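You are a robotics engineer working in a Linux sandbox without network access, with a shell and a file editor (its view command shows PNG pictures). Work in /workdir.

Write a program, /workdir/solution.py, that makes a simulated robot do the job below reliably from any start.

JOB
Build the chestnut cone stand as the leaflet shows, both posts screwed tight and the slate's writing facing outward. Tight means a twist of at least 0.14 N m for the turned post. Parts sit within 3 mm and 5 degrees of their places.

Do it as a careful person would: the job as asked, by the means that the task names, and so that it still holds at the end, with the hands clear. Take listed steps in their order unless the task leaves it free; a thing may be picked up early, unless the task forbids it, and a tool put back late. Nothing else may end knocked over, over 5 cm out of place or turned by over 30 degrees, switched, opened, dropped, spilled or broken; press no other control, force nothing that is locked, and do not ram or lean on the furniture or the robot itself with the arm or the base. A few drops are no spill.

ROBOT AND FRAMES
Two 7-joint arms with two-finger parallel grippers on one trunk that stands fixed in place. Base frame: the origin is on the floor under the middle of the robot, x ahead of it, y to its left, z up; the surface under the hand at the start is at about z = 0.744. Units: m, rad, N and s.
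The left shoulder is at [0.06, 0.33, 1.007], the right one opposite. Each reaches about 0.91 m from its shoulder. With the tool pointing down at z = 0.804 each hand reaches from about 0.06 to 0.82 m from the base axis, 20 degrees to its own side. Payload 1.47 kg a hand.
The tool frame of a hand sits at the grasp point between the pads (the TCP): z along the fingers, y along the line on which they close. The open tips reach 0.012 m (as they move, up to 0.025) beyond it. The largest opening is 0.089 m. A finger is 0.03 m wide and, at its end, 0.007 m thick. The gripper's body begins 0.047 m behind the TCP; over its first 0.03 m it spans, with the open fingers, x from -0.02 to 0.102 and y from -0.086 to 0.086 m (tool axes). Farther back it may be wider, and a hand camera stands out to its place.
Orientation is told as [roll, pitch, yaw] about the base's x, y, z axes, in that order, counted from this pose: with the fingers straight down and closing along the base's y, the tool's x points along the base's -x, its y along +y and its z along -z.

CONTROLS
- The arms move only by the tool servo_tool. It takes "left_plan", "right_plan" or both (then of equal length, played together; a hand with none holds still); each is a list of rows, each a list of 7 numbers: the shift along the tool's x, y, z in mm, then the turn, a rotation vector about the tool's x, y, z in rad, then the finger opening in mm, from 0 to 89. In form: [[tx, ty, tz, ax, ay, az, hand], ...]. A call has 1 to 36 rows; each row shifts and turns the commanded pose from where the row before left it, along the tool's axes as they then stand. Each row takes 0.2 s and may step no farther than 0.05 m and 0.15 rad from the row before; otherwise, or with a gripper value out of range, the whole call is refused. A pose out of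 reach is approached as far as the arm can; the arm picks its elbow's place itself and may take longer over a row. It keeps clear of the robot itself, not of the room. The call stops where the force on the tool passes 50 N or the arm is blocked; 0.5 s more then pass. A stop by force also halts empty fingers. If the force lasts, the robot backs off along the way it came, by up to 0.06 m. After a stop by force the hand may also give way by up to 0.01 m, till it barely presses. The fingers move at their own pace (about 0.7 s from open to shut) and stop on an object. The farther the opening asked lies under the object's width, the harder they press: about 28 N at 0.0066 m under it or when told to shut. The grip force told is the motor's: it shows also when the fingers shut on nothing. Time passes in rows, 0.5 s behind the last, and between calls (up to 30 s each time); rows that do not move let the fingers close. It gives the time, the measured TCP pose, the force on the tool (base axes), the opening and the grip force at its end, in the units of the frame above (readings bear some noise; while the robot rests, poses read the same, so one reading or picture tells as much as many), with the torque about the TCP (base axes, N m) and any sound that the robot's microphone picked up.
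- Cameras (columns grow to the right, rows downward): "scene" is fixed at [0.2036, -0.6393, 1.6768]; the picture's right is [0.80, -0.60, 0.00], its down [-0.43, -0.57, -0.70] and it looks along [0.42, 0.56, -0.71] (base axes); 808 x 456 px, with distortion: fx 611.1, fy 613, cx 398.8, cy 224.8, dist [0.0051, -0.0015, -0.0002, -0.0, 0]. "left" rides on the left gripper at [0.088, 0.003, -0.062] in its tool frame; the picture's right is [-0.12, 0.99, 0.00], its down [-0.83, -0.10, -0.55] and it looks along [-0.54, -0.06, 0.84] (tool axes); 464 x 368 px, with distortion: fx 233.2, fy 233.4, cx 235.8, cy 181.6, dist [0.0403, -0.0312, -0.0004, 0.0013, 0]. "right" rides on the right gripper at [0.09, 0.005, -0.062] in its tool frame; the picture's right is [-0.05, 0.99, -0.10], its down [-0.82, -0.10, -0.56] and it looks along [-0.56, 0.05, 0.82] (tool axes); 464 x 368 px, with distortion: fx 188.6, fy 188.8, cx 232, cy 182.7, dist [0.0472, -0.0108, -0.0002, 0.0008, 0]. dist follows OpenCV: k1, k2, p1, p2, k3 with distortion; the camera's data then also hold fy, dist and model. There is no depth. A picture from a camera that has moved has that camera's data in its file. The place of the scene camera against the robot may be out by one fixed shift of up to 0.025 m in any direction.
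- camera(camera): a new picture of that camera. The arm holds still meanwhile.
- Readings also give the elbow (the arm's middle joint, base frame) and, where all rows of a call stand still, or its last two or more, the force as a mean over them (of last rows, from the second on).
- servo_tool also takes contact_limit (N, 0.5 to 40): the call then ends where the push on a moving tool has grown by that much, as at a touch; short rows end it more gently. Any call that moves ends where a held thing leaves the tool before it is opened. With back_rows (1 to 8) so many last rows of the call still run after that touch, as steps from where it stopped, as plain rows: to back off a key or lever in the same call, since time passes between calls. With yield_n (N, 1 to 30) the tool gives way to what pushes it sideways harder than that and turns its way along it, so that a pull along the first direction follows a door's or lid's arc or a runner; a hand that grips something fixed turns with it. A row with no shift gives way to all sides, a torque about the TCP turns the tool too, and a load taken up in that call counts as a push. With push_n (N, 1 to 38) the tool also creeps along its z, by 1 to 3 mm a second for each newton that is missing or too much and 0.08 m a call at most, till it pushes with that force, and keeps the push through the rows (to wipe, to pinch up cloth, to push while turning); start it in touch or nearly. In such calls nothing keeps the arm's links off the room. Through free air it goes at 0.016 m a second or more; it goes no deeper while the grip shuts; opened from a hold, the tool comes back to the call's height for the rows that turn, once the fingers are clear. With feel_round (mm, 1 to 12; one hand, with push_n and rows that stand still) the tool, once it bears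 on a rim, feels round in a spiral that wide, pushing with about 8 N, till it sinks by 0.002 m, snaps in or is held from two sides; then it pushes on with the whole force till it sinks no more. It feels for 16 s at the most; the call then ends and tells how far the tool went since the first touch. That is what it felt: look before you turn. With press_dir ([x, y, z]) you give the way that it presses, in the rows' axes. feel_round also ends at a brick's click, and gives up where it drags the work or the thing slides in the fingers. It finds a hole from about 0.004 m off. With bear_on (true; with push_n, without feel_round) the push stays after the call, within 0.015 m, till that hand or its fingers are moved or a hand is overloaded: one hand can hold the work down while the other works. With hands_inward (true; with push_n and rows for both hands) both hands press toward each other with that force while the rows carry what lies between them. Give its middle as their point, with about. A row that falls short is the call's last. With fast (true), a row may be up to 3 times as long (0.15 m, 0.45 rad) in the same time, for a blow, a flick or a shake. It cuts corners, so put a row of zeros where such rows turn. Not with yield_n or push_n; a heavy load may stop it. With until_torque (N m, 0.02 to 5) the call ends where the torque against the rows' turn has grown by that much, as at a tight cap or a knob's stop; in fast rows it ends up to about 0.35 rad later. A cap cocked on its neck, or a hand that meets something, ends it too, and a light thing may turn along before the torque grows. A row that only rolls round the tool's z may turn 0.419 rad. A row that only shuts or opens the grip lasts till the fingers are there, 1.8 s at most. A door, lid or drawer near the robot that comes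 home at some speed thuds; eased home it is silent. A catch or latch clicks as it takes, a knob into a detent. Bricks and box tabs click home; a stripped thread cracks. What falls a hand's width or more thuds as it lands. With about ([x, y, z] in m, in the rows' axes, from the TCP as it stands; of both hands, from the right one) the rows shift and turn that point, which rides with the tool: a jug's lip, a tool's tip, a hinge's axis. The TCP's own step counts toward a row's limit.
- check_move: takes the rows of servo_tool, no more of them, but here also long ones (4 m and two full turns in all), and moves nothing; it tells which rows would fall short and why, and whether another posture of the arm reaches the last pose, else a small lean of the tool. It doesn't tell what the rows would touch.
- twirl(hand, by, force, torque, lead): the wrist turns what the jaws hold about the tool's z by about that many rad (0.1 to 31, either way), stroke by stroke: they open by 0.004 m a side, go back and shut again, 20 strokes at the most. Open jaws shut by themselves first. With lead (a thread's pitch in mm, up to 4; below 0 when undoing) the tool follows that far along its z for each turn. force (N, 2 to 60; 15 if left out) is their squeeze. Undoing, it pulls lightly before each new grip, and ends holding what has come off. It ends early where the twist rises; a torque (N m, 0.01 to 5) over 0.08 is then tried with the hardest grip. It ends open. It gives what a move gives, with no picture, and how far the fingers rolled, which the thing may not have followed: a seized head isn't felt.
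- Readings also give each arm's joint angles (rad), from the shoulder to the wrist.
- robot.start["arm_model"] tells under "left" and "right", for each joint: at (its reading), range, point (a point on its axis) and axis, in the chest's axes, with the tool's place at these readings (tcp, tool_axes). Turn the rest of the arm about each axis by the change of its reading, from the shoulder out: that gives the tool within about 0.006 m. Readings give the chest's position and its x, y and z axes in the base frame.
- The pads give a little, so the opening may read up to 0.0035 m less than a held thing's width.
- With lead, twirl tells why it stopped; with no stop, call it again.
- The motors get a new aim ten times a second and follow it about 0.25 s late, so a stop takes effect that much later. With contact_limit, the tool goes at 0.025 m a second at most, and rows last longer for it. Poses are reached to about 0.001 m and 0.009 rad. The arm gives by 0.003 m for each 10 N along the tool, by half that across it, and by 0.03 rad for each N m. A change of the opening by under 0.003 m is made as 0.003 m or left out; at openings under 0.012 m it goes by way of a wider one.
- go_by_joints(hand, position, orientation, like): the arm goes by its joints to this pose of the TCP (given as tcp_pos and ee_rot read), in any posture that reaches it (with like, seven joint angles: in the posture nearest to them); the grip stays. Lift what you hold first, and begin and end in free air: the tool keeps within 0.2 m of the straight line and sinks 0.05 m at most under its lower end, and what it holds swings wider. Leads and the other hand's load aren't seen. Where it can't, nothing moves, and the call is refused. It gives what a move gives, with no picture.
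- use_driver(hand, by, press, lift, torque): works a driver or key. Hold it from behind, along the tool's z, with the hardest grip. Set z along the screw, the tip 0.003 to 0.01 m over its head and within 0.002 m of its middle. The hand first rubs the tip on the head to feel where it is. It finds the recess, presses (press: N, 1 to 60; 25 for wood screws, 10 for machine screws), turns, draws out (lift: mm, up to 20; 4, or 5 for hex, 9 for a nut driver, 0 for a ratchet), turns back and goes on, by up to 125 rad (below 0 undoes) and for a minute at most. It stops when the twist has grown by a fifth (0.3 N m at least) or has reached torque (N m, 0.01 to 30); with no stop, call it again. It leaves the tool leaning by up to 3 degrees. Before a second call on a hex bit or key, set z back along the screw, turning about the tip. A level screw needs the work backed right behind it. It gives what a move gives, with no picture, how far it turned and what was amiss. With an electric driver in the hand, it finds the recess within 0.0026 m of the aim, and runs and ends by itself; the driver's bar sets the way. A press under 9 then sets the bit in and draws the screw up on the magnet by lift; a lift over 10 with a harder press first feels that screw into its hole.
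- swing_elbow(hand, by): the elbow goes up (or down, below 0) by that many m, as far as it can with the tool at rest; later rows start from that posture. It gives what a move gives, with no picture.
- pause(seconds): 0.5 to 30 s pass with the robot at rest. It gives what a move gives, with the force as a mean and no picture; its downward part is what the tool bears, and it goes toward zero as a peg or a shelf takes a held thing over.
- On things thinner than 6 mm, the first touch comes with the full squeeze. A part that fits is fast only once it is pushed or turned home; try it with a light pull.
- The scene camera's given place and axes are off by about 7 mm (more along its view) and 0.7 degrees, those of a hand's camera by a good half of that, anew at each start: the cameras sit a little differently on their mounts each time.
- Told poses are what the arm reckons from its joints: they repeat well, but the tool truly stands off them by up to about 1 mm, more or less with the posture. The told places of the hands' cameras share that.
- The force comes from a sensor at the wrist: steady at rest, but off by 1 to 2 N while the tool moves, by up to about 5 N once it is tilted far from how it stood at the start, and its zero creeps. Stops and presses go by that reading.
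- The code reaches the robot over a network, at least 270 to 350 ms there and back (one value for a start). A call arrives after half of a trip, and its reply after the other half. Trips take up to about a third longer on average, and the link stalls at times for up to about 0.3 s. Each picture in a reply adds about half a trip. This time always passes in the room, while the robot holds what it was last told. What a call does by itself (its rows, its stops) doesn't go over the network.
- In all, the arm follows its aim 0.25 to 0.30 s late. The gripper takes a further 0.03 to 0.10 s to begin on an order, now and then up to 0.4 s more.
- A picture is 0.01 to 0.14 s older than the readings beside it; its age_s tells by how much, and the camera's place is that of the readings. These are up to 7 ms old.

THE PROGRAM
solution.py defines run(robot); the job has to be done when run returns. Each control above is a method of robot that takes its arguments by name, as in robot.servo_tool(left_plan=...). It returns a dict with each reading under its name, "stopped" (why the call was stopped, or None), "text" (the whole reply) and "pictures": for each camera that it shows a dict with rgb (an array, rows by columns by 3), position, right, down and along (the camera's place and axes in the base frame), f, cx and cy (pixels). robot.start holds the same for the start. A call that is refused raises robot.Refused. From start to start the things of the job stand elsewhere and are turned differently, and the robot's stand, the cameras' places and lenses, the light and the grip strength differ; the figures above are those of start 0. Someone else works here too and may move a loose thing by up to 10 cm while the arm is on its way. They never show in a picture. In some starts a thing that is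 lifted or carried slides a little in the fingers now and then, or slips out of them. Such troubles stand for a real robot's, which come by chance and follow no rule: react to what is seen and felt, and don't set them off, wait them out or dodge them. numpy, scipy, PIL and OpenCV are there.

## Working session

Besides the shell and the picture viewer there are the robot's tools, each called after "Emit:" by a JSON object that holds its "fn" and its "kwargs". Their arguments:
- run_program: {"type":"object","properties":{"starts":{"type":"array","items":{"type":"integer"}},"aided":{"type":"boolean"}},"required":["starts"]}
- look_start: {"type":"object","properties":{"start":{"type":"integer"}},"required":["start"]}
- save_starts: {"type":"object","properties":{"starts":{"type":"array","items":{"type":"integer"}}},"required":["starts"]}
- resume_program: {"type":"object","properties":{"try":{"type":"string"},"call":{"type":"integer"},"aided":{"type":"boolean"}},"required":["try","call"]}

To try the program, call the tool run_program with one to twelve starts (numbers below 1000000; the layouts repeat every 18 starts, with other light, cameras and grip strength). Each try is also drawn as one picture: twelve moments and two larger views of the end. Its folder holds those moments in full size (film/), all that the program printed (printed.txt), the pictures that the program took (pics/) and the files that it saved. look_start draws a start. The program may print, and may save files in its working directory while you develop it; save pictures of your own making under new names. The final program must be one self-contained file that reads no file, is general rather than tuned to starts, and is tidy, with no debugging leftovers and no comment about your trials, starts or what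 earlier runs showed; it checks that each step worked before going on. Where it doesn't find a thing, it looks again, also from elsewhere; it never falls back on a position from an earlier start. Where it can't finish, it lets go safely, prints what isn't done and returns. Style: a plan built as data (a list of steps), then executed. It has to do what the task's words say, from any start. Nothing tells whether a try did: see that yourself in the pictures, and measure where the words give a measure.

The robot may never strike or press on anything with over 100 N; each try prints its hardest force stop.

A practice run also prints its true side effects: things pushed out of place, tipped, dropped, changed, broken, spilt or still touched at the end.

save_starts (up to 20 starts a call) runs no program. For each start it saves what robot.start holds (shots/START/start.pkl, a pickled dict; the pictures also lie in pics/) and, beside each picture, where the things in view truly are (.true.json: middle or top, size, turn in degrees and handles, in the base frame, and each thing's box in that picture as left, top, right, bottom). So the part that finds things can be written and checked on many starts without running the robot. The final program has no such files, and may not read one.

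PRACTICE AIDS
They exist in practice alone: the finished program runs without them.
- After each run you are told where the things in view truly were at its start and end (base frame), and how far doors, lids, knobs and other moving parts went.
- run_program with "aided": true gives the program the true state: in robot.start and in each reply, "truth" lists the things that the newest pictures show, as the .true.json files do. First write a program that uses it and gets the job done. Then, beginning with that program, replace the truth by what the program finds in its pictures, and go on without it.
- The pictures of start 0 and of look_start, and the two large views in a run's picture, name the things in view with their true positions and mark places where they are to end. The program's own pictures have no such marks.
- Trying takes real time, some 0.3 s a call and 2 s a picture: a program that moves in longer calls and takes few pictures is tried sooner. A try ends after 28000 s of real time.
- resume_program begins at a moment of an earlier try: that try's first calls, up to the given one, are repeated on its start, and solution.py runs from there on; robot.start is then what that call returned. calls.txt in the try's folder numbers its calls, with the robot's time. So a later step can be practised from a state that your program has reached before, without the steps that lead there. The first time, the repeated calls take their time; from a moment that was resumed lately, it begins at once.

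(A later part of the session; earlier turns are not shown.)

```bash
cd /workdir && cat src/g_steps.py
```

```text
# ---------------------------------------------------------------- the steps

TIGHT = 0.2  # N m
FINGER_ROOM = 7.0  # between the shut fingers and a side that they are to push
FINGER_THICKNESS = 11.0
THREAD = 5.0  # how far a post sinks while it is screwed in


def stretch(arm, pose):
    return norm(pose[:2, 3] - arm.shoulder[:2])


def least_stretch(scene, pose):
    return min(stretch(arm, pose) for arm in scene.arms)


def by_reach(scene, kind):
    """The free seats for a kind of part, in the order of their distance from the nearer shoulder."""
    return sorted(scene.free_seats(kind), key=lambda seat: least_stretch(scene, scene.seat_pose(seat)))


def at_a_seat(scene, kind, within):
    """A part that stands at a free seat but does not count as fitted, and that seat."""
    pairs = ((thing, seat) for thing, seat in product(scene.loose(kind), scene.free_seats(kind))
             if apart(thing.pose, scene.seat_pose(seat))[0] < within and thing.pose[Z, Z] > 0.95)
    return next(pairs, (None, None))


def next_parts(scene, kind):
    """The loose parts of a kind; those that lie in the way on the foot come first."""
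    if not scene.loose(kind):
        raise Setback(f'no {kind.name} was found')
    return [thing for thing in scene.loose(kind) if scene.foot.distance(thing.centre) < 25] or scene.loose(kind)


def is_seated(scene, thing, seat, views):
    """Measures a part against its seat, and counts it as fitted if it is there."""
    fit(scene.foot, views, scene.things, spread=(3, 3, 0, 0, 0, 0.03))
    thing.pose = goal = scene.seat_pose(seat)
    middle = thing.centre
    share, _ = fit(thing, views, scene.things, (1.5, 1.5, 3, 0.03, 0.03, 0 if isinstance(thing, (Post, Cone)) else 0.03))
    if share > 0.5 and norm(thing.centre - middle) < 3.5 and apart(goal, thing.pose)[1] < radians(4.5):
        thing.base, thing.seat = scene.foot, seat
    return thing.base is scene.foot


def both_sides(scene, thing):
    return [scene.inspect(thing, way * scene.foot.pose[:3, Y], 0.8) for way in (1, -1)]


def check_seated(scene, thing, seat, lookers=()):
    """Checks a part in its seat from where the hands are and, in doubt, from both sides of the stand."""
    if lookers and is_seated(scene, thing, seat, [arm.look() for arm in lookers]):
        return
    clear_hands(scene)
    if not is_seated(scene, thing, seat, both_sides(scene, thing)):
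        raise Setback(f'the {thing.name} does not sit in its place')


def stand_post(scene, stud):
    """Stands a post on its brass end, where the hand that is to screw it in can take it from above."""
    arm = min(scene.arms, key=lambda arm: stretch(arm, scene.seat_pose(stud)))
    for _ in range(4):
        standing = [post for post in scene.loose(Post) if post.pose[Z, Z] > 0.9]
        if standing:
            return standing[0]
        wish = (560, 0.7 * scene.seat_pose(stud)[Y, 3] + 0.3 * arm.shoulder[Y])
        spots = [spot for spot in scene.free_spots(60, None) if stretch(arm, shift(*spot)) < 660]
        targets = table_targets(scene.foot, np.eye(4), spots, wish)
        taker = take(scene, lambda: plan_transfer(scene.arms, next_parts(scene, Post), post_side_grasps, targets))
        if taker:
            put_down(scene, taker, targets)
        else:
            fetch_nearer(scene, Post, post_side_grasps)
    raise Setback('no post could be stood up')


def reach_post(scene, post):
    """Puts the open fingers round a post that stands on its stud, and gives that arm."""
    def price(cost, arm, thing, grasp, joints):
        picking = plan_picking(arm, thing, grasp, joints)
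        return picking and Transfer(cost + picking[0], arm, thing, grasp, picking[1])
    if not (transfer := reach_for(scene, lambda: cheapest(reachable(scene.arms, [post], post_top_grasps), price))):
        raise Setback('no hand gets at the post')
    return transfer.arm


def screw_down(arm):
    """Turns the post between the fingers until it is tight, and draws the hand up off it."""
    for _ in range(3):
        stopped = arm.command('twirl', hand=arm.name, by=25.0, force=15.0, lead=1.0, torque=TIGHT) or ''
        arm.opening = arm.width
        if stopped:
            break
    arm.grip(50)
    arm.move(shift(z=75) @ arm.aim)
    if 'twist' not in stopped:
        raise Setback('the post did not come tight')


def fit_post(scene):
    post, stud = at_a_seat(scene, Post, 9)
    if post:
        arm = reach_post(scene, post)
    else:
        stud = by_reach(scene, Post)[0]
        post = stand_post(scene, stud)
        start = scene.seat_pose(stud @ shift(z=THREAD))
        targets = [Target(0, start @ turn(Z, yaw), 40 * UP) for yaw in circle(12)]
        if not (arm := take(scene, lambda: plan_transfer(scene.arms, [post], post_top_grasps, targets))):
            raise Setback('no hand can bring the post to its stud')
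        set_down(scene, arm, targets, play=1.5, feel=True)
        arm.other.park()
        post.pose, arm.held = start, None
    screw_down(arm)
    check_seated(scene, post, stud, [arm])


def slides_freely(scene, thing, poses, length, width):
    """Whether a flat thing can be slid through these poses without meeting another one or leaving the table."""
    along, across = np.linspace(-length / 2, length / 2, 23), np.linspace(-width / 2, width / 2, 7)
    rims = place(poses, thing.scale * np.vstack([grid(along, across[::6], [10]), grid(along[::22], across, [10])]))
    room = gap([other for other in scene.things if thing not in (other, other.base)] + [scene.room], rims, 0)
    on_table = poses[-1, X, 3] > np.interp(poses[-1, Y, 3], TABLE_Y, scene.room.front) + 100
    return on_table and (room >= np.minimum(room[0] - 1 + np.arange(len(room)), 6)).all()


def plan_push(scene):
    """How to push the foot by one of its sides until a hand can work above each free stud; None if it is to stay."""
    def strain(pose):
        return max([686] + [least_stretch(scene, pose @ foot.sized(stud)) for stud in scene.free_seats(Post)])

    def price(cost, side, way):
        if not slides_freely(scene, foot, line(foot.pose, way @ foot.pose, 5), 340, 115):
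            return None
        for (_, _, site), arm in product(sites(side, (0, -12, 12), (0, -8, -16, -22)), scene.arms):
            tool = pinch(site, scene.room.table + 14 * foot.scale, 0, 0, (-30, 30))
            joints = arm.posture(tool, arm.joints)[1]
            poses = np.concatenate([line(tool, way @ tool, 3), line(way @ tool, way @ tool @ BACK, 10)])
            if joints is not None and crowding(arm, foot, foot.pose, line(tool @ BACK, tool, 8), 0) < np.inf:
                before, after = arm.servo_path(joints, line(tool, tool @ BACK, 20)), arm.servo_path(joints, poses)
                if before is not None and after is not None:
                    if arm.clearance(after, hand_balls(0), arm.obstacles(foot)).min() > 1:
                        return cost, arm, before[-1], tool, way
        return None
    foot, options = scene.foot, []
    if strain(foot.pose) < 698:
        return None
    for (yaw, half), length in product(zip(circle(4), (57.5, 170) * 2), range(5, 130, 5)):
        side = foot.pose @ turn(Z, yaw) @ shift(0, -half * foot.scale - FINGER_ROOM - FINGER_THICKNESS, 24 * foot.scale)
        gain = strain(foot.pose) - strain(shift(*length * side[:3, Y]) @ foot.pose) - length / 15
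        if gain > 3:
            options.append((-gain, side, shift(*(length + FINGER_ROOM) * side[:3, Y])))
    return cheapest(options, price)


def push_foot(scene):
    if not (push := plan_push(scene)):
        return
    _, arm, joints, tool, way = push
    arm.other.park()
    arm.go(joints)
    arm.grip(0)
    if scene.confirm(scene.foot, [arm.look()]) > 4 or arm.touch(tool, force=5) and apart(arm.pose, tool)[0] > 4:
        raise Setback('the fingers did not get behind the foot')
    arm.touch(way @ tool, force=25)
    slack = shift(*-FINGER_ROOM * unit(way[:3, 3]))
    scene.foot.pose = slack @ shift(*(arm.pose - tool)[:2, 3]) @ scene.foot.pose
    arm.move(slack @ arm.aim @ HOVER, step=10)
    arm.grip(OPEN)
    refind(scene, scene.foot, arm)


def rail_targets(scene):
    return [Target(0, scene.seat_pose(Rail.seats[0]) @ turn(Z, yaw), 45 * UP) for yaw in (0, pi)]


def plan_slide(scene, rail):
    """The shortest slide over the table after which the rail can be gripped firmly: a transfer and an end pose."""
    start, pivot = rail.pose, shift(*rail.centre)
    others = scene.besides(rail)
    grips = sorted(reachable(scene.arms, [rail], rail_web_grasps), key=lambda option: option[0])
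    grips = [(option, picking) for option in grips if (picking := plan_picking(*option[1:]))]
    moves = grid(range(-240, 21, 15), range(-300, 301, 25), [0], [0], [0], radians(range(-45, 46, 9)))
    ends = pivot @ nudge(moves) @ inv(pivot) @ start
    reach = np.array([least_stretch(scene, end) for end in ends])
    order = np.argsort(norm(moves * [1, 1, 0, 0, 0, 200], axis=1) + 2 * np.maximum(reach - 700, 0))
    for end in ends[order[reach[order] < 790]]:
        poses = line(start, end, 10, 0.06)
        if not slides_freely(scene, rail, poses, 330, 58):
            continue
        rail.pose = shift(10) @ end
        onward = plan_transfer(scene.arms, [rail], rail_grasps, rail_targets(scene))
        rail.pose = start
        for (cost, arm, _, grasp, joints), picking in grips if onward else []:
            tools = np.concatenate([poses @ grasp.pose, line(end @ grasp.pose, end @ grasp.pose @ BACK, 20)])
            path = arm.servo_path(joints, tools)
            if path is not None and arm.clearance(path, hand_balls(grasp.opening), others).min() > 3:
                return Transfer(cost, arm, rail, grasp, picking[1]), end
    raise Setback('the rail cannot be brought into reach')


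def refind(scene, thing, arm):
    """Sees where a thing has got to after this arm has slid it."""
    views = [arm.look(), scene.inspect(thing, (-1, 0, 0), 0.3)]
    if fit(thing, views, scene.things, reaches=(16, 12, 9, 6, 3, 2, 1.5))[0] < 0.6:
        raise Setback(f'the {thing.name} did not go where it was slid')


def slide_rail(scene, rail):
    transfer, end = plan_slide(scene, rail)
    arm, grasp = reach_for(scene, lambda: transfer).arm, transfer.grasp
    arm.grip(grasp.width + 3)
    while arm.squeeze < 3 and arm.opening > grasp.width - 5:
        arm.grip(arm.opening - 3)
    poses = line(rail.pose, end, 5, 0.03)
    arm.follow(shift(z=1) @ poses @ grasp.pose, contact_limit=15.0)
    rail.pose = poses[apart(arm.pose, poses @ grasp.pose)[0].argmin()]
    arm.grip(grasp.opening)
    arm.withdraw()
    refind(scene, rail, arm)


def sits_already(scene, kind):
    """Whether a part that does not count as fitted turns out to be in its seat."""
    thing, seat = at_a_seat(scene, kind, 8)
    with suppress(Setback):
        if thing:
            check_seated(scene, thing, seat)
    return thing and thing.base is scene.foot


def fit_rail(scene):
    def plan(most):
        transfer = plan_transfer(scene.arms, [rail], rail_grasps, rail_targets(scene))
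        return transfer if transfer and transfer.grasp.cost < most else None
    if sits_already(scene, Rail):
        return
    rail = next_parts(scene, Rail)[0]
    for most in (1.6 if rail.pose[Z, 3] < scene.room.table + 3 else np.inf, np.inf, np.inf):
        if arm := take(scene, lambda: plan(most)):
            break
        slide_rail(scene, rail)
    else:
        raise Setback('the rail did not come into reach')
    lookers = set_down(scene, arm, rail_targets(scene), play=5)
    check_seated(scene, let_go(arm), Rail.seats[0], lookers)


def fit_cone(scene):
    if sits_already(scene, Cone):
        return
    cone, cup = at_a_seat(scene, Cone, 35)
    cup = cup if cone else by_reach(scene, Cone)[-1]
    targets = [Target(drop / 12, scene.seat_pose(cup) @ shift(z=drop) @ turn(Z, yaw), (135 * scene.foot.scale - drop) * UP)
               for yaw, drop in product(circle(24), (0, 10, 20))]
    for _ in range(3):
        cones = [cone] if cone else next_parts(scene, Cone)
        if arm := take(scene, lambda: plan_transfer(scene.arms, cones, cone_grasps, targets)):
            break
        fetch_nearer(scene, Cone, cone_grasps)
    else:
        raise Setback('no cone can be brought to the rail')
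    lookers = set_down(scene, arm, targets, play=2.5)
    check_seated(scene, let_go(arm), cup, lookers)


def writing_on(scene, slate, side):
    """Looks at a face of the slate: 0 if it is blank, 1 or -1 if the writing's top is toward z or -z, None if hidden.

    The writing is a white word above a yellow price.
    """
    view = scene.inspect(slate, side * slate.pose[:3, Y], 0.8)
    scene.confirm(slate, [view])
    points = grid(np.linspace(-50, 50, 51), [3.5 * side], np.linspace(15, 45, 16))
    spots = place(slate.pose, points * slate.scale)
    sight = unit(view.eye - spots)
    seen = view.shows(spots) & ~meets(scene.besides(slate), spots, sight)
    if seen.mean() < 0.6 or np.mean(sight @ slate.pose[:3, Y]) * side < 0.3:
        return None
    pixels, heights = view.project(spots[seen])[0], points[seen, Z]
    light, yellow = sample(view.light, pixels), sample(view.warmth, pixels) > 0.2
    chalk = light > np.percentile(light, 20) + 0.08
    if np.mean(chalk & yellow) < 0.04:
        return 0
    return 1 if np.sum(chalk * np.where(yellow, -1, 1) * (heights - 30)) > 0 else -1


def read_slate(scene, slate):
    """Finds the writing, and turns the slate's frame so that the writing stands upright on its side of -y."""
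    toward_robot = -1 if slate.pose[X, Y] > 0 else 1
    for side in (toward_robot, -toward_robot):
        top = writing_on(scene, slate, side)
        if top == 0 and slate.base:
            side, top = -side, 1
        if top:
            over = shift(z=60 * slate.scale) @ turn(Y, pi) if top < 0 else np.eye(4)
            slate.seat = slate.seat @ turn(Z, pi * (side > 0)) @ over
            return
    raise Setback('the writing on the slate could not be seen')


def meeting_targets(scene, giver, slate, side):
    """The slate upright in the air between the arms, with this side of it toward the giver's own."""
    targets = []
    for x, y, height, yaw in grid((420, 500, 580), range(-180, 181, 90), (100, 170, 240), circle(12)):
        pose = shift(x, y, scene.room.table + height) @ turn(Z, yaw)
        if side * pose[Y, Y] * np.sign(giver.shoulder[Y]) > 0.7 and stretch(giver.other, pose) < 640:
            if gap(scene.besides(slate), pose[None, :3, 3], 0) > 80:
                targets.append(Target(height / 100 + (580 - x) / 300 + abs(y - slate.centre[Y]) / 400, pose, 5 * UP))
    return targets


def hold_slate_up(scene, slate):
    """One hand takes a slate that lies flat by its edges and holds it upright, for the other to take over."""
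    wrist = slate_targets(scene)[-1].pose @ shift(z=310)
    for giver in (arm for arm in scene.arms if stretch(arm.other, wrist) <= max(least_stretch(scene, wrist), 670)):
        targets = meeting_targets(scene, giver, slate, slate.pose[Z, Y])
        if take(scene, lambda: plan_transfer([giver], [slate], slate_edge_grasps, targets)):
            bring(giver, targets)
            read_slate(scene, slate)
            giver.hold = inv(giver.pose) @ slate.pose
            if slate.pose[Z, Z] < 0:
                bring(giver, meeting_targets(scene, giver, slate, -giver.hold[Z, Y]))
            giver.claim = []
            return True
    return False


def slate_targets(scene):
    """The slate with its lower edge in the slot's mouth, leaning outward so that the hand clears rail and cones."""
    poses = [(lean, scene.seat_pose(shift(0, -39.5, 21)) @ turn(X, radians(lean))) for lean in range(6, 22, 3)]
    return [Target(lean / 15, pose, 40 * pose[:3, Z]) for lean, pose in poses]


def right_slate(scene, arm):
    """Loosens the grip and draws the fingers up and inward, so that the slate comes upright and sinks into the slot."""
    slate, arm.held = arm.held, None
    arm.grip(13)
    tips = place(inv(arm.hold), [[0, 0, tip_length(13)]])[0]
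    tops = scene.seat_pose(shift(0, -40, 74)) @ turn(X, radians(range(12, 27, 2))) @ shift(0, *-tips[1:]) @ inv(arm.hold)
    balls = hand_balls(13)
    top = tops[np.minimum(gap(arm.obstacles(slate), place(tops, balls[:, :3]), balls[:, 3]), 7).argmax()]
    inward = scene.foot.pose[:3, Y]
    arm.sweep(np.concatenate([line(arm.aim, top, 3), [shift(*sway * inward) @ top for sway in (2, 3, 3, 0, -2, -2, 0)]]))
    arm.withdraw(step=5)
    slate.pose = scene.seat_pose(Slate.seats[0])


def check_writing(scene, slate):
    if writing_on(scene, slate, -1) in (0, -1):
        slate.pose = slate.pose @ turn(Z, pi)
        raise Setback('the writing does not face outward')


def fit_slate(scene):
    slate = next_parts(scene, Slate)[0]
    with suppress(Setback):
        if sits_already(scene, Slate):
            return check_writing(scene, slate)
    if abs(slate.pose[Z, Z]) > 0.7:
        read_slate(scene, slate)
    elif not hold_slate_up(scene, slate):
        return fetch_nearer(scene, Slate, slate_edge_grasps)
    arms = [arm for arm in scene.arms if not arm.held]
    if not (arm := take(scene, lambda: plan_transfer(arms, [slate], slate_grasps, slate_targets(scene)))):
        raise Setback('no hand can bring the slate to the slot')
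    lookers = set_down(scene, arm, slate_targets(scene), play=2.2)
    right_slate(scene, arm)
    check_seated(scene, slate, Slate.seats[0], lookers)
    return check_writing(scene, slate)


def look_over(scene):
    """Checks from both sides that the parts which only rest in their seats are still there."""
    clear_hands(scene)
    views = both_sides(scene, scene.fitted(Rail)[0])
    for thing in scene.fitted(Rail) + scene.fitted(Cone) + scene.fitted(Slate):
        share, count = agreement(thing, views, scene.things, 3)
        if count > 20 and share < 0.5:
            check_seated(scene, thing, thing.seat)
    scene.looked_over = True


def clear_hands(scene):
    with suppress(Setback):
        scene.arms[0].park()
    for arm in scene.arms[::-1]:
        arm.park()


# ---------------------------------------------------------------- the plan

def has(kind, count):
    return lambda scene: len(scene.fitted(kind)) >= count


Step = namedtuple('Step', 'name action done')

PLAN = [
    Step('find the parts', Scene.learn, lambda scene: scene.things),
    Step('bring the foot into reach', push_foot, lambda scene: scene.things and not plan_push(scene)),
    Step('screw in the first post', fit_post, has(Post, 1)),
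    Step('screw in the second post', fit_post, has(Post, 2)),
    Step('lay the rail on the posts', fit_rail, has(Rail, 1)),
    Step('set in the first cone', fit_cone, has(Cone, 1)),
    Step('set in the second cone', fit_cone, has(Cone, 2)),
    Step('set in the third cone', fit_cone, has(Cone, 3)),
    Step('stand the slate in the slot, its writing outward', fit_slate, has(Slate, 1)),
    Step('look the stand over', look_over, lambda scene: scene.looked_over),
    Step('take the hands clear', clear_hands, lambda scene: all(arm.parked for arm in scene.arms)),
]
ATTEMPTS = 4


def free_hands(scene):
    """Puts down whatever is still held, and takes the hands up and away."""
    for arm in scene.arms:
        if arm.held:
            put_down(scene, arm, [arm.source])
        if arm.clearance(arm.joints, arm.tool_balls(), scene.things) < 15:
            arm.grip(max(arm.opening, arm.width + 8))
            arm.withdraw()
    clear_hands(scene)


def carry_out(scene, step, look_first):
    """Tries a step, after a fresh look at the table if need be; tells whether it went through."""
    try:
        if look_first:
            free_hands(scene)
            if scene.things:
                scene.relearn()
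        step.action(scene)
    except Setback as setback:
        print(f'{step.name}: {setback}')
        return False
    return True


def run(robot):
    scene, attempts, went_well = Scene(robot), Counter(), True
    while open_steps := [step for step in PLAN if not step.done(scene)]:
        attempts[open_steps[0]] += 1
        if attempts[open_steps[0]] > ATTEMPTS:
            with suppress(Setback):
                free_hands(scene)
            print('Not done:', '; '.join(step.name for step in PLAN if not step.done(scene))[:60])
            return
        went_well = carry_out(scene, open_steps[0], look_first=not went_well)
    print('The stand is built.')
```

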